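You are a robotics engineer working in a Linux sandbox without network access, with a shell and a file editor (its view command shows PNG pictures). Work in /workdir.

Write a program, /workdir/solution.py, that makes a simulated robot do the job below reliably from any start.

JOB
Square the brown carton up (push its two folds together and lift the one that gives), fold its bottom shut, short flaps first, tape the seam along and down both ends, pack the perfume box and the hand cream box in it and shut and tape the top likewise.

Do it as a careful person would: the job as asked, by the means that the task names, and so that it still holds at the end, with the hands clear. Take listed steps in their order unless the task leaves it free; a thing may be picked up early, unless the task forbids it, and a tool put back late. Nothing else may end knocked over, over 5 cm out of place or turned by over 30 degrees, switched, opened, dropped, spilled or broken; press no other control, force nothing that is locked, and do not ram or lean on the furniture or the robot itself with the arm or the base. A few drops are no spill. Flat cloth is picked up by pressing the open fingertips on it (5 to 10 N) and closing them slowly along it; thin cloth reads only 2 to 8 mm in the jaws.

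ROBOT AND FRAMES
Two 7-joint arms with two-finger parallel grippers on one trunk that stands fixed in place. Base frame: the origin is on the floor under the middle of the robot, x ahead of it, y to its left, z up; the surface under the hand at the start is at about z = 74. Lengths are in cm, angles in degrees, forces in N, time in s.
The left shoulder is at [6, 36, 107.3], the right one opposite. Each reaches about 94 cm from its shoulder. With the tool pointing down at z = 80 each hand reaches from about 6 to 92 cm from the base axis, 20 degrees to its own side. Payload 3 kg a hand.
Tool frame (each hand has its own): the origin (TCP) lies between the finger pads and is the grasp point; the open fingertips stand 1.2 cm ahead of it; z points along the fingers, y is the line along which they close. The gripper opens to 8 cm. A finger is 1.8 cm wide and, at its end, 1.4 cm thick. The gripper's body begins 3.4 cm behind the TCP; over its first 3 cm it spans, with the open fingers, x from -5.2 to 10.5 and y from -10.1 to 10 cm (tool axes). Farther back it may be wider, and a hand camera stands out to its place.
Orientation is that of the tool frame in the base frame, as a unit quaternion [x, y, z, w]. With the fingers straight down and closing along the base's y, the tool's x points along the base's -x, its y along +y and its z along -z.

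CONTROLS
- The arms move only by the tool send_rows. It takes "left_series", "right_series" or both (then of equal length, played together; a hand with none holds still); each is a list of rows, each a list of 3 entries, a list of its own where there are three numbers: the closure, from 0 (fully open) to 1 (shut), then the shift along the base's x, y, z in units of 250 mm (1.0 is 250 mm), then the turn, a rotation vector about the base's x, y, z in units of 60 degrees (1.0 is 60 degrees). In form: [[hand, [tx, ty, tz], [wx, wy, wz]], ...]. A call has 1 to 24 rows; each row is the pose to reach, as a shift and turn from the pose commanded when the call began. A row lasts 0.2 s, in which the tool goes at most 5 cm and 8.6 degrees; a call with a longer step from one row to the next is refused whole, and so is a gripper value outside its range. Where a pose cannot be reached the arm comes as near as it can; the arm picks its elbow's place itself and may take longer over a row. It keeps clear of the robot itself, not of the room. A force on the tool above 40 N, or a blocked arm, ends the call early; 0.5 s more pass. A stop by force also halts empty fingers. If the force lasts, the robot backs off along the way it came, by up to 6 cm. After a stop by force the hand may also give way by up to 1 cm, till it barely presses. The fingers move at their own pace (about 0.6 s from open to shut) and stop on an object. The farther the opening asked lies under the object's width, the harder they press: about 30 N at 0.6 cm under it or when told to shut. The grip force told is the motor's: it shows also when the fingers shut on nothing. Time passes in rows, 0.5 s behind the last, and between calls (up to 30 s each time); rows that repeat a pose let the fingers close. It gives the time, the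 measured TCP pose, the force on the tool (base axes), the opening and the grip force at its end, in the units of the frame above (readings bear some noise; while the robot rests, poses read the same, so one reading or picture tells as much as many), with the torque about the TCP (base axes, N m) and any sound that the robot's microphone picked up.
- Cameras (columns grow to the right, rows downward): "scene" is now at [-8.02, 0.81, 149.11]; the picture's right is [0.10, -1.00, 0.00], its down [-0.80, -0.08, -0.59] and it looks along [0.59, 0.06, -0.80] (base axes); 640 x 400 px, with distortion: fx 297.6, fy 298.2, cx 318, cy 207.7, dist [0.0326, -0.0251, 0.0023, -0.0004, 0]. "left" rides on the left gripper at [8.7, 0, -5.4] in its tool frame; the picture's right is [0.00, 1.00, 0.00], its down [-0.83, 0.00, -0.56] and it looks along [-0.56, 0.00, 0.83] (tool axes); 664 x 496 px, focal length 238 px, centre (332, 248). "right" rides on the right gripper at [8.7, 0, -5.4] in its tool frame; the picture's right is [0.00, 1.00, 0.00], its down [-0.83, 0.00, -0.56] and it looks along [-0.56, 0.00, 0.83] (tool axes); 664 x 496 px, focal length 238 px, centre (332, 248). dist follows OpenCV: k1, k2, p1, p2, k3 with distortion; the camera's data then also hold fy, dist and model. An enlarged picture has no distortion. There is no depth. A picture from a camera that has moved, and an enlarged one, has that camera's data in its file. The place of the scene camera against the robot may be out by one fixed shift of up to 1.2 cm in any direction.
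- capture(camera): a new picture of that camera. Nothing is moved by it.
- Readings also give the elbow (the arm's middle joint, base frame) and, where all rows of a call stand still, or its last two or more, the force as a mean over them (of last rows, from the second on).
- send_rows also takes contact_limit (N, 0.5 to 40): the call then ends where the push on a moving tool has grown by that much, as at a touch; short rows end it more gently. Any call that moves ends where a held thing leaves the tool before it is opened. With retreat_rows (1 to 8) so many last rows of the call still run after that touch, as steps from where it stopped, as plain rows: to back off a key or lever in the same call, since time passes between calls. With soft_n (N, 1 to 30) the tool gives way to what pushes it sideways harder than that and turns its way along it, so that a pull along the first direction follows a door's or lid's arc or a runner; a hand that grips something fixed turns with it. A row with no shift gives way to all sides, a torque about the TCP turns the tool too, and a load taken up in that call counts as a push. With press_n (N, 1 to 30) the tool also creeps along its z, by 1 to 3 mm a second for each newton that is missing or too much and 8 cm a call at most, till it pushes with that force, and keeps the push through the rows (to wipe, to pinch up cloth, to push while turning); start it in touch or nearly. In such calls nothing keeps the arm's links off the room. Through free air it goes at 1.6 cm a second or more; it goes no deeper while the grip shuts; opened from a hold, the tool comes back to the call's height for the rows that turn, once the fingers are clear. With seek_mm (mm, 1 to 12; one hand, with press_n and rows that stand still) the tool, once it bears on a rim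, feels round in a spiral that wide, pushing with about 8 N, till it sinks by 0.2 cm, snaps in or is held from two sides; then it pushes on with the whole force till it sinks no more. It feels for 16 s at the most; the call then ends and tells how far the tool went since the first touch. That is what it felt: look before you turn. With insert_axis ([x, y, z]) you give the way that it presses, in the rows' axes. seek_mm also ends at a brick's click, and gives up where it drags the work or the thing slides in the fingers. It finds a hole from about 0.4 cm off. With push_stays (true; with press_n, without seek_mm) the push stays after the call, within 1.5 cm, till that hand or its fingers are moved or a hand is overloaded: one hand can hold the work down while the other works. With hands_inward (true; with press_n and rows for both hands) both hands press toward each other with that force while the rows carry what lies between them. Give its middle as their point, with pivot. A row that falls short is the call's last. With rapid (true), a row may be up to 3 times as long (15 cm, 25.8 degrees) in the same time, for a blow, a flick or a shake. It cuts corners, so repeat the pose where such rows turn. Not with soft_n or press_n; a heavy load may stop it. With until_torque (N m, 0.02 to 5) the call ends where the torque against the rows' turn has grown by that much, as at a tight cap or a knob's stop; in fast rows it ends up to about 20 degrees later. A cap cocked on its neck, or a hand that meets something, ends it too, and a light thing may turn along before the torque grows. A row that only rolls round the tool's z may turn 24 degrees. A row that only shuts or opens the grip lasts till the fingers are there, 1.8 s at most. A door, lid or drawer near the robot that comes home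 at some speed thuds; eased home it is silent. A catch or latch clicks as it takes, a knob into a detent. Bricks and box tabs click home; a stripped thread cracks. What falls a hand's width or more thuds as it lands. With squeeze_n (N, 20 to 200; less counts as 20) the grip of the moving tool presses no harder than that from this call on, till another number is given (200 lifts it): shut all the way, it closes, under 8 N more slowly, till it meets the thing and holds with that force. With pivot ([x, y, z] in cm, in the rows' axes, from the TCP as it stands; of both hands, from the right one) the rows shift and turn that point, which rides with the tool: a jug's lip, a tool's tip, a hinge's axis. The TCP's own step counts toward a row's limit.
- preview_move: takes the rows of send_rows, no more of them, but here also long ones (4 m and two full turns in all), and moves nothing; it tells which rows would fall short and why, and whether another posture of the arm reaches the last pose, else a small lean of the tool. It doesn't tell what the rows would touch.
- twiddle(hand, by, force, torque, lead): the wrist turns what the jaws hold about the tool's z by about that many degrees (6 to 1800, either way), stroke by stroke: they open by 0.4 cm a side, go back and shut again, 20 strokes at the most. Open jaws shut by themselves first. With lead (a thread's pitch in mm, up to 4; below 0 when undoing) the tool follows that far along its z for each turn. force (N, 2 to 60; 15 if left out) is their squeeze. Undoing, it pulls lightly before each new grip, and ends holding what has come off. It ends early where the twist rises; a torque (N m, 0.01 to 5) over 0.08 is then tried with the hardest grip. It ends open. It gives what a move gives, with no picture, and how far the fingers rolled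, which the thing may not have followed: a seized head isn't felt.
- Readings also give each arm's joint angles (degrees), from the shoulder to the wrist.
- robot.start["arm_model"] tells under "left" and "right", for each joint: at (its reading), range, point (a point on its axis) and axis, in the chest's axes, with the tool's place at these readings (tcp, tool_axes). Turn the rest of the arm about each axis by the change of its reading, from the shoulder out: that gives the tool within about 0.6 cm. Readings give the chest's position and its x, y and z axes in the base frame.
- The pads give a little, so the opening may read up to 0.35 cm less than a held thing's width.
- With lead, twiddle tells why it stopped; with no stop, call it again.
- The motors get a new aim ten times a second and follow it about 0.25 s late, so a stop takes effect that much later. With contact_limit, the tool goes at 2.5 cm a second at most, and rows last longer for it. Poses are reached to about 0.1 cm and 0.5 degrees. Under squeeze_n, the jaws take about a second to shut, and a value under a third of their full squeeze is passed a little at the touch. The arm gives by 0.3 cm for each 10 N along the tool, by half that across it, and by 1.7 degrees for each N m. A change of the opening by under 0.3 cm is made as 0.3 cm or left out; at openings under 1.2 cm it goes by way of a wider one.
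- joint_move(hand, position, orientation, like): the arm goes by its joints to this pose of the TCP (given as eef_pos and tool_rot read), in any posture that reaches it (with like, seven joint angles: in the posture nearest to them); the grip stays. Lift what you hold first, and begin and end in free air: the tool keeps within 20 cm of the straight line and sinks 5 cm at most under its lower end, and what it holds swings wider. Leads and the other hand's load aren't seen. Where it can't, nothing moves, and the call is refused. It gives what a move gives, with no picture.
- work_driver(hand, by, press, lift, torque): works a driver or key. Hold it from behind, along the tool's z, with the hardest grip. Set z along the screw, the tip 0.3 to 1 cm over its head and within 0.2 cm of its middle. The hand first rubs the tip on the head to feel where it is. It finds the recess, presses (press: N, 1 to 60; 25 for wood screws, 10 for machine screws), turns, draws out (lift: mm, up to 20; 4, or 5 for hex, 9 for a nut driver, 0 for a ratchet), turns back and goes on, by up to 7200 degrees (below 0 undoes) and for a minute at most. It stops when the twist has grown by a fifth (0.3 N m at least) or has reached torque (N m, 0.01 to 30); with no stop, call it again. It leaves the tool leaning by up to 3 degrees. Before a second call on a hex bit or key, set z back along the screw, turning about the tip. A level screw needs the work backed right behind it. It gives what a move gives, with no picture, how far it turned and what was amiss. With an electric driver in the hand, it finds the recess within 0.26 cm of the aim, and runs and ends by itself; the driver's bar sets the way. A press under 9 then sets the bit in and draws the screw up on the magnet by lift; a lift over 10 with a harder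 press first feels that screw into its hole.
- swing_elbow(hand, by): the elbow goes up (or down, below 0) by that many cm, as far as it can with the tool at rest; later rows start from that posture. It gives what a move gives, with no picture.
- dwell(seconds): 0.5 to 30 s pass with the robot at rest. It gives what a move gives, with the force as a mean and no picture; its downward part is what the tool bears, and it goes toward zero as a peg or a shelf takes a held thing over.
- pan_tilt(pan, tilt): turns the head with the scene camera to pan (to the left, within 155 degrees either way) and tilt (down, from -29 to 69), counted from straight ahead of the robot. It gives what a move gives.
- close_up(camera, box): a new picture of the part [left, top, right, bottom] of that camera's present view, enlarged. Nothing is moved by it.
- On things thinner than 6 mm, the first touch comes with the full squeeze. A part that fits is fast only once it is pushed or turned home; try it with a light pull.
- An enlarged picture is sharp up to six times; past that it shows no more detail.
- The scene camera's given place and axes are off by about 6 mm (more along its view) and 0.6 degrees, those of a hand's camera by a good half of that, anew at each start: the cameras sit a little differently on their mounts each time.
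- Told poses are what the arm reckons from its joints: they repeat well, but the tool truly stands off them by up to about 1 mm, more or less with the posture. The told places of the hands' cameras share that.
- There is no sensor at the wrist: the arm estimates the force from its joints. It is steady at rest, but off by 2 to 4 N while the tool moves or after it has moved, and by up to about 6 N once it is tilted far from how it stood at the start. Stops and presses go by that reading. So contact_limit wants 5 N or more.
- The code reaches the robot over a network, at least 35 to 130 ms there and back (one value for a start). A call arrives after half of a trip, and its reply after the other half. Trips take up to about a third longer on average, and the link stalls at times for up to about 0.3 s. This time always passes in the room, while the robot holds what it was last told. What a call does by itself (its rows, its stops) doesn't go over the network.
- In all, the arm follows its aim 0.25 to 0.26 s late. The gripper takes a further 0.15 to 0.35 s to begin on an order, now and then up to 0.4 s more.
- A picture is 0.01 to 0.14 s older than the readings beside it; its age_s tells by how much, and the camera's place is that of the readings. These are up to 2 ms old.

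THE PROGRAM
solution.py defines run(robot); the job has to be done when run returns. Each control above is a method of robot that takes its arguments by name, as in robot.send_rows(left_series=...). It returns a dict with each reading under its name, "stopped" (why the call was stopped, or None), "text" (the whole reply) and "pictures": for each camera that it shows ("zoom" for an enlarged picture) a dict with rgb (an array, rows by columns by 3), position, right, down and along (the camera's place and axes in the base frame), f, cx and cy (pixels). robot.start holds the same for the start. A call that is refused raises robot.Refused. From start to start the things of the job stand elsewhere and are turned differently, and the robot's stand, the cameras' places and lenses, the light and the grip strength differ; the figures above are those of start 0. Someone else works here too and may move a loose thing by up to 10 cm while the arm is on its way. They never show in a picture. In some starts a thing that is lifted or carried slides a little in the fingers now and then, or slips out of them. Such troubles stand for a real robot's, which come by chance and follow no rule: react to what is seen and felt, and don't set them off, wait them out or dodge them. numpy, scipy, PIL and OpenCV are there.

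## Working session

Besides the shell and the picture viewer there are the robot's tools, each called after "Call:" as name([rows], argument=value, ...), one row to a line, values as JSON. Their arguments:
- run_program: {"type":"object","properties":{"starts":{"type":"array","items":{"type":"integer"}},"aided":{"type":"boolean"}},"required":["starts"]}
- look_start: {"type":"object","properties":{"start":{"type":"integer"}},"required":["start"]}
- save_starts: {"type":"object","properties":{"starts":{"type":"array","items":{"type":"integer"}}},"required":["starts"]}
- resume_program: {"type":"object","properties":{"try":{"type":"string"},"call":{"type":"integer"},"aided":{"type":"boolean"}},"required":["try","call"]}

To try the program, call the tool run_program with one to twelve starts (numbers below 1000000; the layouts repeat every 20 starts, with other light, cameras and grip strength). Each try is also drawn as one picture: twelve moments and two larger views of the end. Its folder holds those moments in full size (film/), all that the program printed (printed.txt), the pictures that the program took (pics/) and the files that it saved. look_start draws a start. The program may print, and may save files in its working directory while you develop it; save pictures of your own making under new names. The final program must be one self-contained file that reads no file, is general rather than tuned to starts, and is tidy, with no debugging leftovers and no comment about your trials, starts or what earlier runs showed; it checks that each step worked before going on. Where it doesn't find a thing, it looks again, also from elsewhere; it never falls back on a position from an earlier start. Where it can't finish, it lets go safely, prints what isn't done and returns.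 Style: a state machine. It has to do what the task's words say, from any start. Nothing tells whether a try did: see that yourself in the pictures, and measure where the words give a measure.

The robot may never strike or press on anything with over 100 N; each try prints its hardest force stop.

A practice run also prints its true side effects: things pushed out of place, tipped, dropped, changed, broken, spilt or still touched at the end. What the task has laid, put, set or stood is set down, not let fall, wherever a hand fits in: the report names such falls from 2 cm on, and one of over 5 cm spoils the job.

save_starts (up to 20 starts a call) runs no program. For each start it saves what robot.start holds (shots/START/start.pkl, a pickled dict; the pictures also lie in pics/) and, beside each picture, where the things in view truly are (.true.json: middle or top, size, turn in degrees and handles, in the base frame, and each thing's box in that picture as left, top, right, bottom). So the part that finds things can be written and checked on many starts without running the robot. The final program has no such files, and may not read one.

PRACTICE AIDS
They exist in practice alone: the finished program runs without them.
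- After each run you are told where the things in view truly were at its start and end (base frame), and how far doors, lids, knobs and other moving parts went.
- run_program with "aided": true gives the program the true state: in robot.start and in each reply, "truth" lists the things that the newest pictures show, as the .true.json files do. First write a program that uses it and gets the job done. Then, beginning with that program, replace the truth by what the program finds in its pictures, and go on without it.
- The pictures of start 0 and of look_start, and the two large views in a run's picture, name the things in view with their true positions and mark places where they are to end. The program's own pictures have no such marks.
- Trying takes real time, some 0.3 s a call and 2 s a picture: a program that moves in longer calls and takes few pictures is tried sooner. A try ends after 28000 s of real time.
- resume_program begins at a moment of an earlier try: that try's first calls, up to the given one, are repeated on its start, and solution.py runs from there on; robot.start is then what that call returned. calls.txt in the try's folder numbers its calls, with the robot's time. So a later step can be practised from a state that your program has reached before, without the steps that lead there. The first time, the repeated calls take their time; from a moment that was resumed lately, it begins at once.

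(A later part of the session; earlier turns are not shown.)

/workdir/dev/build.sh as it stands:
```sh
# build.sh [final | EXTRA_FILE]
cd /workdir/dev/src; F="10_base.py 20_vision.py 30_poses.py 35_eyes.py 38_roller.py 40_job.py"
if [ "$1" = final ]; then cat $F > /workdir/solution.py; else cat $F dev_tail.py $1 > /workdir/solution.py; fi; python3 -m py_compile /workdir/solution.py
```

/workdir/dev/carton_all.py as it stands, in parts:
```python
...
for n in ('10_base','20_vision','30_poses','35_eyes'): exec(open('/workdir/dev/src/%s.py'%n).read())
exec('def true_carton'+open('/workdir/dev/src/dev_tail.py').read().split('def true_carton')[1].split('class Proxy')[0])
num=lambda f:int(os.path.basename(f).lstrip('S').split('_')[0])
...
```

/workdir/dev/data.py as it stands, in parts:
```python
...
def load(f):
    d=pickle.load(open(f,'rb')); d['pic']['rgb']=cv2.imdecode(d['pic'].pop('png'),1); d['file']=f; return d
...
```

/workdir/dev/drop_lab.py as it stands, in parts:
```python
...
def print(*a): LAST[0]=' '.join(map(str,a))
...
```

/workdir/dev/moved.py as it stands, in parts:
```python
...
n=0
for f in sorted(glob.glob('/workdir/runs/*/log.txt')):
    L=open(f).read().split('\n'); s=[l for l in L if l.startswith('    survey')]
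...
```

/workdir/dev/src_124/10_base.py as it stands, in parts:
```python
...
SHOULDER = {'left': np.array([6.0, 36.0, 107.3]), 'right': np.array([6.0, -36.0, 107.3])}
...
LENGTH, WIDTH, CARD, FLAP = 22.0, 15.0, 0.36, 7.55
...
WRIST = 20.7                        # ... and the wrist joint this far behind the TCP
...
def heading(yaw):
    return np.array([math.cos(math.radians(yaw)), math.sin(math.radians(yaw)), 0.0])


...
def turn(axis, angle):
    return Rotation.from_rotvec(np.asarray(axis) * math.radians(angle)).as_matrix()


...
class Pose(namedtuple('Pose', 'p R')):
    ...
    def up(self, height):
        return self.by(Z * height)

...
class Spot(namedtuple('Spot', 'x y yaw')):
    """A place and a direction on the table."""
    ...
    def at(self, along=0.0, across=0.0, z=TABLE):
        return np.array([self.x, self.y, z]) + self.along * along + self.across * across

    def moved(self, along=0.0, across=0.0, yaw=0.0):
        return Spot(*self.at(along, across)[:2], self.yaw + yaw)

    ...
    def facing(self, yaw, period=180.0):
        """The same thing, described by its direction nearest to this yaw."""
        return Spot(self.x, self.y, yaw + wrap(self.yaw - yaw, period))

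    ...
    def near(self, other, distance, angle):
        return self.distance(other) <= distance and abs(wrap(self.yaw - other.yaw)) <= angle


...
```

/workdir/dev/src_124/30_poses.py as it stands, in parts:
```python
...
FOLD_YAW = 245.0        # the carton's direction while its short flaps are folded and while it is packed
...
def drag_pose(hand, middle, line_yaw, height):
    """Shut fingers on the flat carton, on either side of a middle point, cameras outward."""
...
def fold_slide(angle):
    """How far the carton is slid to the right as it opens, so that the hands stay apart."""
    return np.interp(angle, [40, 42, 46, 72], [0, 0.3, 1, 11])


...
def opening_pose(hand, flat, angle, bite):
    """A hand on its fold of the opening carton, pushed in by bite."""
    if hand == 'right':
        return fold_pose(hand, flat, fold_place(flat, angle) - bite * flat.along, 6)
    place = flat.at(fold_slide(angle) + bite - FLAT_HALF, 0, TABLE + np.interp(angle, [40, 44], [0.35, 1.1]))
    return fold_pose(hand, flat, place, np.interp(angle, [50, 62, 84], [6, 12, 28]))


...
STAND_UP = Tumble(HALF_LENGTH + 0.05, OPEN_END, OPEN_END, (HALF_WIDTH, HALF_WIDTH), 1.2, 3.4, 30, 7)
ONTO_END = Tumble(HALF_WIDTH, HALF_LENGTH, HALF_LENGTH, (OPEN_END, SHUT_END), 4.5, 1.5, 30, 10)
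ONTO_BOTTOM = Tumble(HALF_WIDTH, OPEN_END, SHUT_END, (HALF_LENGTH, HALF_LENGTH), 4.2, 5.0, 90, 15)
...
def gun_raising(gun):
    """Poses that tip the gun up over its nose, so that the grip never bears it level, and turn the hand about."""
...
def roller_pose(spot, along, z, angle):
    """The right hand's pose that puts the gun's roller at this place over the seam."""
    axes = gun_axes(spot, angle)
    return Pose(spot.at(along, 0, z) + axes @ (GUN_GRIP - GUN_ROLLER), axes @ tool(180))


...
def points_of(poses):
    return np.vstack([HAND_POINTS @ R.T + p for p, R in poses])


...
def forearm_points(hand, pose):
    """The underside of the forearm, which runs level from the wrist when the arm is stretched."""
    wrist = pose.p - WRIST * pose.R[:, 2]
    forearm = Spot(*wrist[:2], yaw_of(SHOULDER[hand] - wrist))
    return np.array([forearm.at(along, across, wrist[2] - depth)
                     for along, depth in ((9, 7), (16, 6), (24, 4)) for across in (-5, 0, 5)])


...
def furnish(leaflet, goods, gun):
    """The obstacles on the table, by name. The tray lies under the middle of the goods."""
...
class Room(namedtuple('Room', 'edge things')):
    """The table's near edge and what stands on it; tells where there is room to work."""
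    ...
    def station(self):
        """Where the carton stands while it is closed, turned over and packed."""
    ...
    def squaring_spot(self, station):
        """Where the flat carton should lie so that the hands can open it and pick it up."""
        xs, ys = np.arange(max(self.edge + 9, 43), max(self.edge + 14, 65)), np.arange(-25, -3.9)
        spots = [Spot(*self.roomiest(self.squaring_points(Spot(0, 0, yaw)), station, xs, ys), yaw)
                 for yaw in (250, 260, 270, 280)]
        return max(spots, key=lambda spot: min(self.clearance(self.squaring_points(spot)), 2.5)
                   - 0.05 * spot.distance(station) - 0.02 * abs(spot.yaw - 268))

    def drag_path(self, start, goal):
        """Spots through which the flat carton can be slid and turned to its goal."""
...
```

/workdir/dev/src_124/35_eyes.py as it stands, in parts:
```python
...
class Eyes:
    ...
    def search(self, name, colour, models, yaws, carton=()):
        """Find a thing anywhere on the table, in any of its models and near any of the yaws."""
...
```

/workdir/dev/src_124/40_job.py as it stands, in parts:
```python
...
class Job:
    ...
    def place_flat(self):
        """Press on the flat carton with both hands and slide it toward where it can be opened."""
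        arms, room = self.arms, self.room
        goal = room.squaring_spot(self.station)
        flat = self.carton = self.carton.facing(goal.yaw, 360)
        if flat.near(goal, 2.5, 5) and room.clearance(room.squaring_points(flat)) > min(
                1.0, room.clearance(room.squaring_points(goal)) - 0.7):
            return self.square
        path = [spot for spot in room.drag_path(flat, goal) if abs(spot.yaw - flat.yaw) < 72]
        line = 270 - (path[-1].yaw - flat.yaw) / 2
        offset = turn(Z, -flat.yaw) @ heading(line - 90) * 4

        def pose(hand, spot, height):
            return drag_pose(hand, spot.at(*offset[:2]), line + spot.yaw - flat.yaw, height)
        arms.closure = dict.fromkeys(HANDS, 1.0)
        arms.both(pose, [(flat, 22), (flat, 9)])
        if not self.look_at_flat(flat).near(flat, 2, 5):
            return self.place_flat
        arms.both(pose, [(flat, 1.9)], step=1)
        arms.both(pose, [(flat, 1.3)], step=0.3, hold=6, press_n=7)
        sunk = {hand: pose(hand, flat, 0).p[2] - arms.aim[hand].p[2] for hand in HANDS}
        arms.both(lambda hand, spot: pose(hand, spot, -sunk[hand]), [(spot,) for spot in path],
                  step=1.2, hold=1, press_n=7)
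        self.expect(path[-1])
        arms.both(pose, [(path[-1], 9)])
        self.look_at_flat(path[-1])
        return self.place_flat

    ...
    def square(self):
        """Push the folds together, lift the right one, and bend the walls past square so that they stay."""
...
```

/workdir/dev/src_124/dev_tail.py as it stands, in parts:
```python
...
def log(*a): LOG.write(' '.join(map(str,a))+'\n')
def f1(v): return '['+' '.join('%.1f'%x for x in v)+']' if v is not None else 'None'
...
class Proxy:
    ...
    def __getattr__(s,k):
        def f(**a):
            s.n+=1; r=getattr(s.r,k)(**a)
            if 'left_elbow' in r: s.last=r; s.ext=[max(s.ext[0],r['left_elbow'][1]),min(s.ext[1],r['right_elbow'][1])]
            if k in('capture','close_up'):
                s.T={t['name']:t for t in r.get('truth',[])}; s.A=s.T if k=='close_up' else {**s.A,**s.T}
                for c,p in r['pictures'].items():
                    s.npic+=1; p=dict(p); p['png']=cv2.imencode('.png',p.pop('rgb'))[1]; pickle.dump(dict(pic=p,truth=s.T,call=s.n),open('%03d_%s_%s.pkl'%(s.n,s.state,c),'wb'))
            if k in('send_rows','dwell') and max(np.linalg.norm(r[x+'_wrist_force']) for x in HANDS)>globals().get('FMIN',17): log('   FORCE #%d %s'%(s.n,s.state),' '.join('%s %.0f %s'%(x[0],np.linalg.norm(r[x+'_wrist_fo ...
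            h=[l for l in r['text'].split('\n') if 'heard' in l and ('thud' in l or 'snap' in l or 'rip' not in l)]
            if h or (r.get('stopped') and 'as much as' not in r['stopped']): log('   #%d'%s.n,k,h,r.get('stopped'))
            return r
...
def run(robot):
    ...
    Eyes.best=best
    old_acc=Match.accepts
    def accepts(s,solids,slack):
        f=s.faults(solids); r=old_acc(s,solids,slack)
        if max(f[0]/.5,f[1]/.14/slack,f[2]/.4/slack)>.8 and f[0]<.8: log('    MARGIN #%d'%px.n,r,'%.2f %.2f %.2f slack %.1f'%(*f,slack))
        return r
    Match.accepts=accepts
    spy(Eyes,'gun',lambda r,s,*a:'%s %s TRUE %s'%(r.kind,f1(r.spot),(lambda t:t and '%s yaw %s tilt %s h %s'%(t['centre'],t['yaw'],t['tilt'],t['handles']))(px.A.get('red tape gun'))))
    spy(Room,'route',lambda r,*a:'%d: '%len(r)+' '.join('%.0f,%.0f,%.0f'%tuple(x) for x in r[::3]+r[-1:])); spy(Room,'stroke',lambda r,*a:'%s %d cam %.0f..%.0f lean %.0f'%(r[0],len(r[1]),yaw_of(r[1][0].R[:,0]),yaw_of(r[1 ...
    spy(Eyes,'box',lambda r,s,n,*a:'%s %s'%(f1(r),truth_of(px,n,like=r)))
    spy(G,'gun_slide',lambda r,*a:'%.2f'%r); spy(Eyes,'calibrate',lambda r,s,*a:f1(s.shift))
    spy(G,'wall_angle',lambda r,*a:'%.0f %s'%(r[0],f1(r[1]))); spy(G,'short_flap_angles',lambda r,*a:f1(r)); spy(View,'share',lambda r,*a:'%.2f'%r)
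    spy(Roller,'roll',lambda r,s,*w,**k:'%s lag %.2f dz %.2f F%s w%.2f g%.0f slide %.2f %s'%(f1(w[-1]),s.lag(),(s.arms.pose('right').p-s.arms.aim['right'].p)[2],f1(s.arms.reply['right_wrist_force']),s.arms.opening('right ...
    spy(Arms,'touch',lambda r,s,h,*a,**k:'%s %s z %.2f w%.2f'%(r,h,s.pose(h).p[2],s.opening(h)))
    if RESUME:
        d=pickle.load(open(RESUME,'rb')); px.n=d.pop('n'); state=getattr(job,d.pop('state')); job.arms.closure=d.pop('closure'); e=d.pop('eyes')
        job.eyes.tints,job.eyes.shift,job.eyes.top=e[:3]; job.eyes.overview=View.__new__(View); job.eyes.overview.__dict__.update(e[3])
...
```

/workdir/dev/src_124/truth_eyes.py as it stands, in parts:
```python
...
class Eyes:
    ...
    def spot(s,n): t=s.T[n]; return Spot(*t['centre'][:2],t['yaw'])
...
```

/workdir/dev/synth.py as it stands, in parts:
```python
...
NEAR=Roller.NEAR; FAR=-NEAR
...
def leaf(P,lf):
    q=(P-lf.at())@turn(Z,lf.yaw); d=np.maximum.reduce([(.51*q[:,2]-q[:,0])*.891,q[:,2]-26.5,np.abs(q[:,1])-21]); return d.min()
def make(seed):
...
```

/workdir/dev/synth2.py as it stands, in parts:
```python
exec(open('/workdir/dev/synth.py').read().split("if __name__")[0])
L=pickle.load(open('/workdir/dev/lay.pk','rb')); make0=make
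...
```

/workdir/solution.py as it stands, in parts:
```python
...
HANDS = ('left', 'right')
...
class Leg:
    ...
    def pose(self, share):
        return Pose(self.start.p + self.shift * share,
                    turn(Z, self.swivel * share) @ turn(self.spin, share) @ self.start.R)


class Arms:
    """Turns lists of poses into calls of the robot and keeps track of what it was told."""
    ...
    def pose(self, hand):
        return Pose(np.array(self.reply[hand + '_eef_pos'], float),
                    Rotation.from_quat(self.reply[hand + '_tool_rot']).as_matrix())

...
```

View /workdir/dev/a.png

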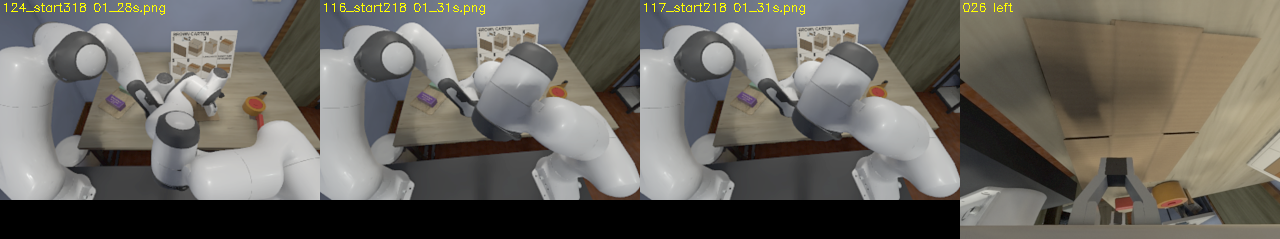

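```bash
cd /workdir; cat > dev/drag_lab.py <<'EOF'
UNTIL=('square',)
_send=Arms.send
def send(s,rows,options):
    try: return _send(s,rows,options)
    finally:
        if len(rows)==2: log('   J',' | '.join('%s %s J%s E%s'%(h[0],f1(s.pose(h).p),[round(x) for x in s.reply[h+'_joint angles']],[round(x) for x in s.reply[h+'_elbow']]) for h in HANDS).replace(', ',','),len(rows['left']),[l[:150] for l in s.reply['text'].split('\n') if 'reach' in l or 'other arm' in l])
Arms.send=send
EOF
bash dev/build.sh /workdir/dev/drag_lab.py; python3 - <<'EOF'
import pickle,glob
s=pickle.load(open(sorted(glob.glob('/workdir/shots/*/start.pkl'))[0],'rb'))
m=s['arm_model']['right']
print(type(m), m.keys() if isinstance(m,dict) else '')
js=m['joints'] if isinstance(m,dict) and 'joints' in m else m
print([j['range'] for j in js])
EOF
ls dev/*.py | tr '\n' ' '; sed -n '/^def tool/,/^class Leg/p' solution.py | head -60
```

```text
<class 'dict'> dict_keys(['at', 'range', 'point', 'axis', 'slides', 'tcp', 'tool_axes'])
dev/abort_lab.py dev/box_lab.py dev/carton_all.py dev/climb_lab.py dev/coll.py dev/cut_lab.py dev/data.py dev/drag_lab.py dev/drop_lab.py dev/ed.py dev/farwall.py dev/final_114.py dev/final_124.py dev/grip_room.py dev/gun_all.py dev/gun_one.py dev/gun_test.py dev/held_lab.py dev/jab_lab.py dev/kin.py dev/lay2.py dev/layouts.py dev/lib0.py dev/lint.py dev/margins.py dev/mont.py dev/moved.py dev/note_lab.py dev/once_lab.py dev/plate_lab.py dev/proof.py dev/rect.py dev/show3.py dev/slid_lab.py dev/slip_lab.py dev/square_lab.py dev/steps.py dev/survey.py dev/synth.py dev/synth2.py dev/t1.py dev/t10.py dev/t11.py dev/t12.py dev/t13.py dev/t14.py dev/t15.py dev/t2.py dev/t3.py dev/t4.py dev/t5.py dev/t6.py dev/t7.py dev/t8.py dev/t9.py dev/tails.py dev/tape_lab.py dev/tape_room.py dev/tapekin.py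 dev/tapekin2.py dev/tapekin3.py dev/toptail_lab.py dev/v.py dev/wall_lab.py dev/x.py def tool(camera_yaw, lean_yaw=0.0, lean=0.0):
    """The tool pointing down, its camera toward one yaw and its top leaning toward another."""
    x = heading(camera_yaw)
    return turn(heading(lean_yaw + 90), lean) @ np.column_stack([x, np.cross(x, Z), -Z])


class Pose(namedtuple('Pose', 'p R')):
    def by(self, shift):
        return Pose(self.p + shift, self.R)

    def up(self, height):
        return self.by(Z * height)

    def at_height(self, z):
        return self.up(z - self.p[2])


class Spot(namedtuple('Spot', 'x y yaw')):
    """A place and a direction on the table."""

    @property
    def along(self):
        return heading(self.yaw)

    @property
    def across(self):
        return heading(self.yaw + 90)

    def at(self, along=0.0, across=0.0, z=TABLE):
        return np.array([self.x, self.y, z]) + self.along * along + self.across * across

    def moved(self, along=0.0, across=0.0, yaw=0.0):
        return Spot(*self.at(along, across)[:2], self.yaw + yaw)

    def toward(self, other, share):
        return Spot(*(np.array(self) + (np.array(other) - np.array(self)) * share))

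    def facing(self, yaw, period=180.0):
        """The same thing, described by its direction nearest to this yaw."""
        return Spot(self.x, self.y, yaw + wrap(self.yaw - yaw, period))

    def distance(self, other):
        return math.hypot(self.x - other.x, self.y - other.y)

    def near(self, other, distance, angle):
        return self.distance(other) <= distance and abs(wrap(self.yaw - other.yaw)) <= angle


# ---------------------------------------------------------------- arms

def in_reach(hand, pose):
    """Whether the elbow's range lets the wrist be that far from the shoulder."""
    arm = pose.p - WRIST * pose.R[:, 2] - SHOULDER[hand]
    along = arm @ pose.R[:, 2]
    return 22 < math.hypot(along, math.sqrt(arm @ arm - along ** 2) - 8.8) < 70


class Leg:Traceback (most recent call last):
  File "<stdin>", line 6, in <module>
TypeError: string indices must be integers, not 'str'
```

Call:
run_program(starts=[318], aided=true)

```text
start 318: the program ran to its end; ended at 55 s after 50 calls; force stops 0; side effects: none; picture: runs/125_start318/film.png
truly, at the start (base frame, cm): brown carton middle [44.1, -16.8, 74.2], turned -107.0 degrees; perfume box middle [52.4, 25.9, 76.4], turned -126.0 degrees; brown carton inside top [40.0, -15.6, 81.8], turned -107.0 degrees; hand cream box middle [62.4, 19.3, 76.2], turned -121.0 degrees; wooden tray middle [57.4, 22.6, 74.6], turned -34.0 degrees; brown carton back top flap middle [47.9, -33.7, 75.1], turned to 0.0 degrees (shut 90.0, open 0.0); brown carton front top flap middle [52.3, -19.4, 74.2], turned to 0.0 degrees (shut 90.0, open 0.0); brown carton back wall middle [39.6, -31.1, 75.1], turned to 178.0 degrees (shut 90.0, open 0.0); brown carton left top flap middle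 [53.0, -15.9, 74.8], turned to 0.0 degrees (shut 90.0, open 0.0); brown carton left wall middle [45.1, -13.4, 74.8], turned to 2.0 degrees (shut 90.0, open 0.0); brown carton back bottom flap middle [31.4, -28.6, 75.1], turned to 0.0 degrees (shut 90.0, open 0.0); brown carton front bottom flap middle [35.8, -14.2, 74.2], turned to 0.0 degrees (shut 90.0, open 0.0); brown carton left bottom flap middle [37.2, -11.0, 74.8], turned to 0.0 degrees (shut 90.0, open 0.0); red tape gun middle [45.5, -54.6, 76.9], turned -17.0 degrees; carton leaflet middle [85.5, -28.8, 87.3], turned -88.0 degrees
truly, at the end (base frame, cm): brown carton middle [51.9, -7.0, 74.2], turned -81.0 degrees; perfume box middle [52.4, 25.9, 76.4], turned -126.0 degrees; brown carton inside top [47.8, -7.6, 81.8], turned -81.0 degrees; hand cream box middle [62.4, 19.3, 76.2], turned -121.0 degrees; brown carton left wall middle [51.4, -3.5, 74.8], turned to 2.0 degrees (shut 90.0, open 0.0); brown carton back bottom flap middle [45.7, -23.1, 75.1], turned to 0.5 degrees (shut 90.0, open 0.0); brown carton right bottom flap middle [46.7, -26.5, 74.4], turned to -0.1 degrees (shut 90.0, open 0.0); brown carton left bottom flap middle [43.2, -4.8, 74.8], turned to 0.3 degrees (shut 90.0, open 0.0); brown carton back wall middle [54.3, -21.8, 75.1], turned to 178.0 degrees (shut 90.0, open 0.0); brown carton front bottom flap middle [43.4, -8.3, 74.2], turned to 0.0 degrees (shut 90.0, open 0.0); brown carton left top flap middle [59.5, -2.2, 74.8], turned to 0.0 degrees (shut 90.0, open 0.0); brown carton front top flap middle [60.5, -5.6, 74.2], turned to 0.0 degrees (shut 90.0, open 0.0); brown carton right top flap middle [62.9, -24.0, 74.4], turned to -0.0 degrees (shut 90.0, open 0.0); brown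 carton back top flap middle [62.8, -20.4, 75.1], turned to 0.0 degrees (shut 90.0, open 0.0); wooden tray middle [57.4, 22.6, 74.6], turned -34.0 degrees; red tape gun middle [45.5, -54.6, 76.9], turned -17.0 degrees
truly, parts that move: brown carton back top flap turns from 90 (shut) to 0 (open) degrees: 0 at the start, 0 to 0 on the way, 0 at the end; brown carton front top flap turns from 90 (shut) to 0 (open) degrees: 0 at the start, 0 to 0 on the way, 0 at the end; brown carton back wall turns from 90 (shut) to 0 (open) degrees: 178 at the start, 178 to 178 on the way, 178 at the end; brown carton left top flap turns from 90 (shut) to 0 (open) degrees: 0 at the start, 0 to 0 on the way, 0 at the end; brown carton left wall turns from 90 (shut) to 0 (open) degrees: 2 at the start, 2 to 2 on the way, 2 at the end; brown carton back bottom flap turns from 90 (shut) to 0 (open) degrees: 0 at the start, 0 to 0.5 on the way, 0.5 at the end; brown carton front bottom flap turns from 90 (shut) to 0 (open) degrees: 0 at the start, 0 to 0 on the way, 0 at the end; brown carton left bottom flap turns from 90 (shut) to 0 (open) degrees: 0 at the start, 0 to 0.4 on the way, 0.3 at the end
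place_flat: stopped in row 2 (right hand): the arm was blocked; the commanded pose is now the measured one
```

```bash
cd /workdir; cp dev/final_124.py solution.py; cut -c1-250 $(ls -d runs/1*_start318 | tail -1)/log.txt | grep -v calibrate
```

```text
STATE #0 t=0 survey elbows 0 0
   J l [59.6 26.1 107.7] J[5,-1,5,118,0,62,10] E[14,34,139] | r [49.4 -30.6 107.6] J[4,-19,3,138,1,61,6] E[3,-36,140] 2 []
    box [51.0 25.6 52.5] err(al -1.09 ac 0.89 yaw -1.5) (0.4s)
    box [60.8 19.0 58.0] err(al -1.12 ac 1.17 yaw -1.0) (0.5s)
    gun 0 [45.3 -54.7 343.0] TRUE [45.5, -54.6, 76.9] yaw -17.0 tilt 0 h [[36.1, -53.6, 76.9]] (4.8s)
    survey edge 24.3 leaflet [75.0 -29.5 -0.0] goods ['[52.9 25.6 52.2]', '[62.8 19.1 59.0]'] gun [45.6 -54.9 343.0] flat [41.5 -24.6 252.8] shift [0.8 -0.8 0.0] err(al 0.71 ac -0.19 yaw -0.2) (6.6s)
STATE #21 t=5 place_flat elbows 34 -36
   J l [39.8 -13.8 84.1] J[27,30,27,122,-30,24,-27] E[24,23,131] | r [35.1 -33.4 84.1] J[-54,-70,95,172,101,64,-126] E[-5,-7,117] 16 []
    from_hands carton [41.8 -24.2 253.0] guess [41.5 -24.6 252.8] err(al 0.22 ac -0.08 yaw 0.0) (0.1s)
   J l [39.9 -13.8 77.0] J[33,39,20,118,-37,18,-22] E[26,20,127] | r [35.1 -33.4 77.0] J[-64,-70,114,167,118,60,-132] E[-1,-5,115] 8 []
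   J l [39.9 -13.8 76.5] J[33,40,19,118,-37,18,-21] E[26,19,127] | r [35.1 -33.4 76.6] J[-65,-70,115,167,119,60,-132] E[0,-5,115] 8 []
   J l [47.0 -5.8 76.3] J[29,37,13,122,-30,13,-8] E[27,22,128] | r [51.2 -25.8 76.6] J[-81,-81,108,140,107,66,-147] E[9,-4,110] 20 []
   J l [46.4 -6.1 83.6] J[23,27,21,126,-25,20,-13] E[24,25,132] | r [51.4 -25.9 84.0] J[-78,-78,98,143,98,70,-146] E[7,-4,113] 2 []
    from_hands carton [52.5 -15.1 274.5] guess [53.0 -15.0 280.0] err(al 0.18 ac -0.04 yaw 0.5) (0.1s)
STATE #30 t=28 place_flat elbows 25 -7
   #31 send_rows [] stopped in row 2 (right hand): the arm was blocked; the commanded pose is now the measured one
   J l [46.2 -6.1 84.2] J[22,26,22,126,-24,21,-14] E[24,25,132] | r [51.2 -25.8 84.5] J[-77,-78,97,143,97,70,-144] E[7,-4,113] 6 []
   TROUBLE l [46.2 -6.1 84.2] e[0.0 0.0 0.0] F[-1.5 -0.5 -0.4] w0.00 g18 J[22,26,22,126,-24,21,-14] | r [51.2 -25.8 84.5] e[0.0 0.0 0.0] F[-0.2 -0.2 -0.3] w0.00 g19 J[-77,-78,97,143,97,70,-144]
time: 29.3
left_eef_pos: [46.25, -6.11, 84.16]
left_tool_rot: [0.625, 0.776, -0.012, 0.084]
left_wrist_force: [-1.5, -0.5, -0.4]
left_ft_torque: [0.13, 0.03, 0.0]
left_grip_width: 0.0
left_gripper_force: 18.3
left_joint angles: [22.5, 26.2, 21.7, 126.4, -24.3, 20.9, -14.3]
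left_elbow: [24.08, 25.22, 132.29]
right_eef_pos: [51.24, -25.8, 84.5]
right_tool_rot: [0.778, -0.621, 0.055, -0.074]
right_wr
STATE #31 t=29 recover elbows 25 -4
   #32 send_rows [] stopped in row 2 (left hand): the arm was blocked (hand on the other arm); the commanded pose is now the measured one
   J l [46.3 -6.1 84.2] J[22,26,22,126,-24,21,-14] E[24,25,132] | r [51.2 -25.8 84.5] J[-77,-78,97,143,97,70,-144] E[7,-4,113] 4 ['stopped in row 2 (left hand): the arm was blocked (hand on the other arm); the commanded pose is now the measured one']
   J l [46.0 0.3 107.6] J[-60,26,107,127,-31,55,-14] E[19,42,137] | r [50.0 -29.4 107.6] J[-65,-55,61,141,55,72,-135] E[2,-12,129] 8 []
STATE #35 t=41 inspect elbows 42 -32
   J l [45.0 26.1 110.0] J[-8,-35,22,148,12,56,4] E[-5,31,138] | r [45.0 -44.0 110.0] J[-19,-34,6,149,8,55,-18] E[-4,-32,138] 2 []
    carton ('flat', 2, 0) [52.3 -15.6 274.0] planned [52.5 -15.1 274.5] err(al 0.66 ac -0.26 yaw 0.0) Kw=178 rw=2 (0.2s)
STATE #41 t=44 place_flat elbows 31 -32
   J l [48.6 -5.4 84.1] J[19,28,23,124,-27,22,-30] E[25,26,132] | r [47.6 -25.4 84.1] J[8,7,5,157,-6,6,-68] E[18,-34,138] 15 []
    from_hands carton [52.5 -15.0 274.2] guess [52.3 -15.6 274.5] err(al 0.12 ac -0.03 yaw 0.2) (0.1s)
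   J l [48.6 -5.4 77.0] J[25,37,16,121,-33,15,-25] E[28,23,128] | r [47.7 -25.4 77.0] J[14,22,-2,153,-10,-6,-65] E[25,-31,133] 8 []
   J l [48.6 -5.3 76.4] J[25,38,15,120,-33,15,-25] E[28,23,127] | r [47.7 -25.4 76.6] J[14,23,-2,153,-10,-6,-64] E[25,-31,133] 8 []
   J l [48.4 -5.2 76.4] J[26,38,14,121,-32,14,-20] E[28,23,127] | r [49.2 -25.3 76.7] J[12,24,-1,150,-13,-4,-68] E[26,-32,133] 5 []
   J l [48.4 -4.9 83.7] J[20,28,22,125,-26,21,-25] E[25,26,132] | r [49.3 -25.2 83.9] J[4,10,8,154,-10,7,-71] E[19,-34,137] 2 []
    from_hands carton [53.1 -14.6 279.0] guess [53.0 -15.0 280.0] err(al 0.15 ac -0.03 yaw 0.0) (0.1s)
STATE #50 t=55 place_flat elbows 26 -34
STATE #50 t=55 square elbows 0 0
```

```bash
cd /workdir; cat dev/synth.py | cut -c1-220 | head -50; head -c 900 dev/layouts.py; grep -n "^WRIST\|^TIP\|^FLAT_HALF\|^OPEN_END\|^SHOULDER" solution.py
```

```text
import sys,pickle,random; sys.path.insert(0,'/workdir/dev')
for f in ('10_base','20_vision','30_poses','35_eyes','38_roller'): exec(open('/workdir/dev/src/%s.py'%f).read())
from multiprocessing import Pool
NEAR=Roller.NEAR; FAR=-NEAR
def gunpts(pose):
    R=pose.R@tool(180).T; P=np.vstack([cylinder(GUN_ROLL,5.45,2.6),cylinder(GUN_ROLLER,1.2,2.6)]); return (P-GUN_GRIP)@R.T+pose.p
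def leaf(P,lf):
    q=(P-lf.at())@turn(Z,lf.yaw); d=np.maximum.reduce([(.51*q[:,2]-q[:,0])*.891,q[:,2]-26.5,np.abs(q[:,1])-21]); return d.min()
def make(seed):
    r=random.Random(seed); edge=r.choice([24.5,30,30,35,40,40,45,50])+r.uniform(-1,1)
    while True:
        ly=r.uniform(-20,20); c=Spot(edge+61+r.uniform(-.7,.7),r.uniform(-29,-7),ly); lf=c.moved(-9.3)
        tray=Spot(edge+r.uniform(16,36),r.uniform(14.5,30),r.uniform(0,360))
        gun=Spot(edge+r.uniform(18.5,24),r.uniform(-56,-42),r.uniform(-22,18))
        flat=Spot(edge+r.uniform(15,33),r.uniform(-24,0),r.choice([r.uniform(240,340)]*4+[r.uniform(0,360)]))
        goods={'perfume box':tray.moved(6,0,88),'hand cream box':tray.moved(-6,0,93)}
        room=Room(edge,furnish(lf,goods,gun)); o=outline(flat,FLAT_HALF,OPEN_END); t=outline(tray,13.5,8.5)
        if room.clearance(o)>2 and o[:,0].min()>edge+1 and t[:,0].min()>edge+1 and t[:,1].max()<42 and Room(edge,{'l':room.things['leaflet']}).clearance(t)>2: return room,lf,flat,gun,tray
def check(seed):
    room,lf,flat,gun,tray=make(seed); st=room.station(); goal=room.squaring_spot(st); out={}
    rest=Room(room.edge,{k:v for k,v in room.things.items() if k!='leaflet'})
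    def cl(P): P=np.asarray(P); return min(rest.clearance(P),leaf(P,lf))
    out['square']=cl(room.squaring_points(goal))
    f=flat.facing(goal.yaw,360); path=room.drag_path(f,goal)
    out['drag']=min(cl(outline(a.toward(b,s),FLAT_HALF,OPEN_END)) for a,b in zip(path,path[1:]) for s in (.5,1))
    tube=goal.moved(fold_slide(90)+1-WIDTH/2); g=st._replace(yaw=np.interp(st.x,[53,62],[FOLD_YAW,262]))
    out['stand']=cl(points_of([STAND_UP.pose(h,tube,g,s,gap,l) for h in HANDS for s,gap,l in[(0,2.5,0),(.25,0,1.2),(.5,0,1.2),(.75,0,1.2),(1,2,.1)]]))
    ts=st._replace(yaw=np.interp(st.x,[56,65],[205,189]))
    out['end']=cl(points_of([ONTO_END.pose(h,ts.moved(yaw=90),st._replace(yaw=273),s,gap,l) for h in HANDS for s,gap,l in[(0,2.5,0),(.25,0,1.2),(.5,0,1.2),(.75,0,1.2),(1,2,.1)]]))
    out['bottom']=cl(points_of([ONTO_BOTTOM.pose(h,st._replace(yaw=273),st._replace(yaw=285),s,gap,l) for h in HANDS for s,gap,l in[(0,2.5,0),(.25,0,1.2),(.5,0,1.2),(.75,0,1.2),(1,2,.1)]]))
    out['short']=cl(points_of([short_flap_pose(h,st,TABLE+SHUT_END,a) for h in HANDS for a in (0,80,160)]))
    out['long']=cl(points_of([long_flap_pose(h,c,TABLE+SHUT_END,a) for h in HANDS for a in (-50,0,90) for c in (st,ts)]+[long_flap_pose(h,st,TABLE+SHUT_END,a,0,5.5,-1) for h in HANDS for a in (-50,-95)]))
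    side=lambda al,k,z=85:roller_pose(ts,FAR-al,z,100).by(k*ts.across)
    way=[side(-1.5,15),side(0,12.5),side(1.6,10.5),side(2.2,0),roller_pose(ts,FAR-1.3,75.6,90)]
    nog=Room(room.edge,{k:v for k,v in rest.things.items() if k!='gun'})
    P=np.vstack([gunpts(w) for w in way]+[points_of(way)]); out['tape']=min(leaf(P,lf),nog.clearance(P))
    P=np.vstack([gunpts(w) for w in gun_raising(gun)]); out['raise']=min(leaf(P,lf),room.round_carton(ts,Stage('bottom up',92,50),'gun','leaflet').clearance(np.vstack([P,points_of(gun_raising(gun))])))
    out['reach']=10 if all(in_reach(h,opening_pose(h,goal,a,0)) for h in HANDS for a in (2,84)) and all(in_reach('right',w) for w in way+gun_raising(gun)) else -1
    out['reach2']=10 if all(in_reach('left',box_pose(n,o[0].spot.facing(75)).at_height(z)) for n,o in room.things.items() if 'box' in n for z in (77.5,99,101)) else -1
    return seed,room.edge,out
if __name__=='__main__':
    R=Pool(4).map(check,range(int(sys.argv[1])))
    for k in R[0][2]:
        v=np.array([r[2][k] for r in R]); w=np.argsort(v)[:5]
        print('%-7s <0: %4.1f%%  <-1.5: %4.1f%%  <-3: %4.1f%% worst'%(k,100*(v<0).mean(),100*(v<-1.5).mean(),100*(v<-3).mean()),' '.join('#%d e%.0f %.1f'%(R[i][0],R[i][1],v[i]) for i in w))
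    pickle.dump(R,open('/workdir/dev/synth.pk','wb'))
import json,numpy as np,cv2,math
edge={0:31,1:50.5,2:39,3:27,4:40,5:30,6:30,7:40,8:31,9:35,10:39,11:40,12:40,13:30,14:31,15:26,16:36,17:30,18:26,19:31}
def load(s):
    T={}
    for c in('scene','left','right'):
        for t in json.load(open(f'/workdir/shots/{s}/pics/000_{c}.true.json'))['things']: T.setdefault(t['name'],t)
    if 'brown carton' not in T:
        t=T.get('brown carton inside')
        if t is not None:
            yaw=t['yaw']; u,v=yv(yaw); c=np.array(t['top'][:2])+4.3*v
        else:
            print(s,list(T)); yaw=0; c=np.array([0,0])
        T['brown carton']=dict(centre=[c[0],c[1],74.2],yaw=yaw)
    return T
def yv(a): a=math.radians(a); return np.array([math.cos(a),math.sin(a)]),np.array([-math.sin(a),math.cos(a)])
if __name__=='__main__':
  S=3; tiles=[]
  for s in range(20):
    T=load(s); im=np.full((95*S,125*S,3),255,np.uint8)
    px=lambda p:(int((45-p[1])*21:SHOULDER = {'left': np.array([6.0, 36.0, 107.3]), 'right': np.array([6.0, -36.0, 107.3])}
28:OPEN_END = LONG_WALL / 2 + FLAP     # from the middle of the walls to the flaps' free edges
30:FLAT_HALF = (LENGTH + WIDTH) / 2
52:TIP, PAD = 1.1, 0.85                # the fingertip's edges lie at tool z = TIP, x = +-PAD
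53:WRIST = 20.7                        # ... and the wrist joint this far behind the TCP
```

```bash
cd /workdir; cat > dev/span.py <<'EOF'
"""shortest arm span (wrist to shoulder metric of in_reach) in each step, real and synthetic layouts"""
import sys,glob,re; A=sys.argv; sys.argv=['']; __name__='x'
exec(open('/workdir/dev/synth.py').read())
def span(hand,pose):
    arm=pose.p-WRIST*pose.R[:,2]-SHOULDER[hand]; al=arm@pose.R[:,2]; return math.hypot(al,math.sqrt(arm@arm-al**2)-8.8)
def real():
    out={}
    for f in sorted(glob.glob('/workdir/runs/*/log.txt')):
        m=re.search(r'survey edge .*shift',open(f).read())
        if m and int(f.split('/')[-2][:3])>=80:
            v=list(map(float,re.findall(r'-?\d+\.\d+',m[0])))
            if len(v)==16: out[int(f.split('start')[1].split('/')[0])%20]=v
    for k,v in sorted(out.items()):
        lf,gun,flat=Spot(*v[1:4]),Spot(*v[10:13]),Spot(*v[13:16])
        yield k,Room(v[0],furnish(lf,{'perfume box':Spot(*v[4:7]),'hand cream box':Spot(*v[7:10])},gun)),lf,flat,gun
def drags(room,flat,goal):
    for _ in range(3):
        flat=flat.facing(goal.yaw,360)
        if flat.near(goal,2.5,5): return
        path=[s for s in room.drag_path(flat,goal) if abs(s.yaw-flat.yaw)<72]; line=270-(path[-1].yaw-flat.yaw)/2
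        offset=turn(Z,-flat.yaw)@heading(line-90)*BACK(path)
        yield [[drag_pose(h,s.at(*offset[:2]),line+s.yaw-flat.yaw,z) for h in HANDS] for s,z in [(flat,22),(flat,9)]+[(s,1.3) for s in path]+[(path[-1],9)]]
        flat=path[-1]
BACK=eval(A[1]) if len(A)>1 else (lambda path:4)
def row(room,lf,flat,gun):
    st=room.station(); goal=room.squaring_spot(st); o={}
    P=[p for d in drags(room,flat,goal) for p in d]
    mn=lambda L:min([span(h,p) for h,p in L] or [99])
    o['drag']=mn([(h,p) for pp in P for h,p in zip(HANDS,pp)])
    o['wrists']=min([np.linalg.norm((a.p-WRIST*a.R[:,2])-(b.p-WRIST*b.R[:,2])) for a,b in P] or [99])
    o['leaf']=min([leaf(np.vstack([points_of([p]),forearm_points(h,p)]),lf) for pp in P for h,p in zip(HANDS,pp)] or [99])
    o['square']=mn([(h,opening_pose(h,goal,a,0).up(u)) for h in HANDS for a in (2,84) for u in (0,10)])
    tube=goal.moved(fold_slide(90)+1-WIDTH/2); g=st._replace(yaw=np.interp(st.x,[53,62],[FOLD_YAW,262])); ts=st._replace(yaw=np.interp(st.x,[56,65],[205,189]))
    W=[(0,2.5,0),(.25,0,1.2),(.5,0,1.2),(.75,0,1.2),(1,2,.1)]
    o['stand']=mn([(h,STAND_UP.pose(h,tube,g,*w)) for h in HANDS for w in W])
    o['end']=mn([(h,ONTO_END.pose(h,ts.moved(yaw=90),st._replace(yaw=273),*w)) for h in HANDS for w in W])
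    o['bottom']=mn([(h,ONTO_BOTTOM.pose(h,st._replace(yaw=273),st._replace(yaw=285),*w)) for h in HANDS for w in W])
    o['gun']=mn([('right',p) for p in gun_raising(gun)])
    o['tape']=mn([('right',roller_pose(ts,a,z+dz,t)) for z in (83.8,91.2) for a,dz,t in ((NEAR+1.5,-1.7,158),(NEAR,-5.5,158),(NEAR+2.5,-5.5,125),(9,1,130))])
    return o
if len(A)<3:
  for k,*a in real(): print(k,'%.0f,%.0f'%a[2][:2],' '.join('%s %.0f'%kv for kv in row(*a).items()))
else:
  R=[row(*make(s)[:4]) for s in range(int(A[2]))]
  for k in R[0]: print(k,np.percentile([r[k] for r in R],[0,2,10]).round(1))
EOF
python3 dev/span.py
```

```text
0 50,-22 drag 31 wrists 23 leaf 17 square 34 stand 34 end 38 bottom 38 gun 42 tape 27
1 73,-17 drag 38 wrists 23 leaf 26 square 45 stand 47 end 43 bottom 42 gun 56 tape 27
2 65,-23 drag 32 wrists 23 leaf 20 square 39 stand 39 end 40 bottom 38 gun 49 tape 28
3 44,-16 drag 24 wrists 24 leaf 27 square 30 stand 34 end 36 bottom 37 gun 32 tape 26
4 64,-5 drag 30 wrists 23 leaf 20 square 31 stand 32 end 38 bottom 38 gun 44 tape 27
5 58,-17 drag 25 wrists 23 leaf 17 square 29 stand 32 end 36 bottom 37 gun 35 tape 26
6 44,-16 drag 23 wrists 23 leaf 22 square 35 stand 37 end 38 bottom 38 gun 37 tape 27
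7 64,-6 drag 34 wrists 23 leaf 22 square 33 stand 32 end 38 bottom 37 gun 45 tape 27
8 49,-10 drag 28 wrists 24 leaf 26 square 31 stand 35 end 36 bottom 37 gun 34 tape 26
9 58,-11 drag 34 wrists 23 leaf 20 square 35 stand 34 end 38 bottom 38 gun 39 tape 27
10 59,-19 drag 30 wrists 23 leaf 28 square 34 stand 36 end 38 bottom 38 gun 43 tape 27
11 67,-16 drag 29 wrists 23 leaf 20 square 37 stand 39 end 40 bottom 38 gun 44 tape 28
12 66,-23 drag 29 wrists 22 leaf 20 square 33 stand 35 end 40 bottom 38 gun 46 tape 28
13 50,-22 drag 30 wrists 23 leaf 17 square 38 stand 37 end 40 bottom 38 gun 39 tape 28
14 53,-21 drag 21 wrists 23 leaf 24 square 25 stand 31 end 40 bottom 38 gun 38 tape 28
15 57,-0 drag 24 wrists 23 leaf 15 square 29 stand 32 end 36 bottom 37 gun 28 tape 26
16 58,-18 drag 35 wrists 22 leaf 19 square 38 stand 37 end 38 bottom 38 gun 41 tape 27
17 57,-12 drag 32 wrists 23 leaf 18 square 33 stand 32 end 38 bottom 37 gun 35 tape 27
18 42,-25 drag 17 wrists 23 leaf 16 square 42 stand 39 end 38 bottom 38 gun 33 tape 27
19 55,-22 drag 25 wrists 23 leaf 20 square 32 stand 37 end 38 bottom 38 gun 37 tape 27
```

```bash
cd /workdir; python3 dev/span.py "lambda path: float(np.clip(min(s.x for s in path)-48,-4,4))" | cut -d' ' -f1-8 | tr '\n' '|'; echo; echo old; python3 dev/span.py "lambda path:4" 120 | head -4; echo new; python3 dev/span.py "lambda path: float(np.clip(min(s.x for s in path)-48,-4,4))" 120
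```

```text
0 50,-22 drag 33 wrists 23 leaf 16|1 73,-17 drag 38 wrists 23 leaf 26|2 65,-23 drag 32 wrists 23 leaf 20|3 44,-16 drag 31 wrists 24 leaf 20|4 64,-5 drag 30 wrists 23 leaf 20|5 58,-17 drag 28 wrists 23 leaf 13|6 44,-16 drag 30 wrists 23 leaf 15|7 64,-6 drag 34 wrists 23 leaf 22|8 49,-10 drag 33 wrists 24 leaf 21|9 58,-11 drag 34 wrists 23 leaf 20|10 59,-19 drag 30 wrists 23 leaf 28|11 67,-16 drag 29 wrists 23 leaf 20|12 66,-23 drag 29 wrists 22 leaf 20|13 50,-22 drag 32 wrists 23 leaf 15|14 53,-21 drag 28 wrists 23 leaf 17|15 57,-0 drag 29 wrists 23 leaf 10|16 58,-18 drag 35 wrists 22 leaf 19|17 57,-12 drag 32 wrists 23 leaf 18|18 42,-25 drag 25 wrists 23 leaf 9|19 55,-22 drag 30 wrists 23 leaf 16|
old
drag [18.9 19.3 23.7]
wrists [22.  22.1 22.3]
leaf [10.3 11.4 14.6]
square [21.  24.5 29.1]
new
drag [23.9 24.8 28.2]
wrists [22.  22.1 22.3]
leaf [ 7.7  9.9 11.5]
square [21.  24.5 29.1]
stand [25.8 28.7 32. ]
end [35.7 35.7 36.3]
bottom [36.9 36.9 37. ]
gun [28.3 30.5 33.7]
tape [25.7 25.7 25.9]
```

```bash
cd /workdir; python3 - <<'EOF'
p='dev/src/40_job.py'; s=open(p).read()
old="        offset = turn(Z, -flat.yaw) @ heading(line - 90) * 4\n"
new="""        nearer = np.clip(min(spot.x for spot in path) - 48, -4, 4)      # keeps the wrists off the shoulders
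        offset = turn(Z, -flat.yaw) @ heading(line - 90) * nearer
"""
assert s.count(old)==1; open(p,'w').write(s.replace(old,new))
p='dev/src/dev_tail.py'; s=open(p).read()
old="            if k in('capture','close_up'):\n"
new="""            if k in('send_rows','joint_move') and (r['right_elbow'][1]>-18 or r['left_elbow'][1]<10 or max(r[x+'_joint angles'][3] for x in HANDS)>167 or 'other arm' in r['text']): log('   POSTURE #%d %s'%(s.n,s.state),' '.join('%s J%s E%s'%(x[0],[round(v) for v in r[x+'_joint angles']],[round(v) for v in r[x+'_elbow']]) for x in HANDS).replace(', ',','),'other arm' in r['text'])
"""+old
assert s.count(old)==1; open(p,'w').write(s.replace(old,new))
EOF
bash dev/build.sh
```

```text
(no output)
```

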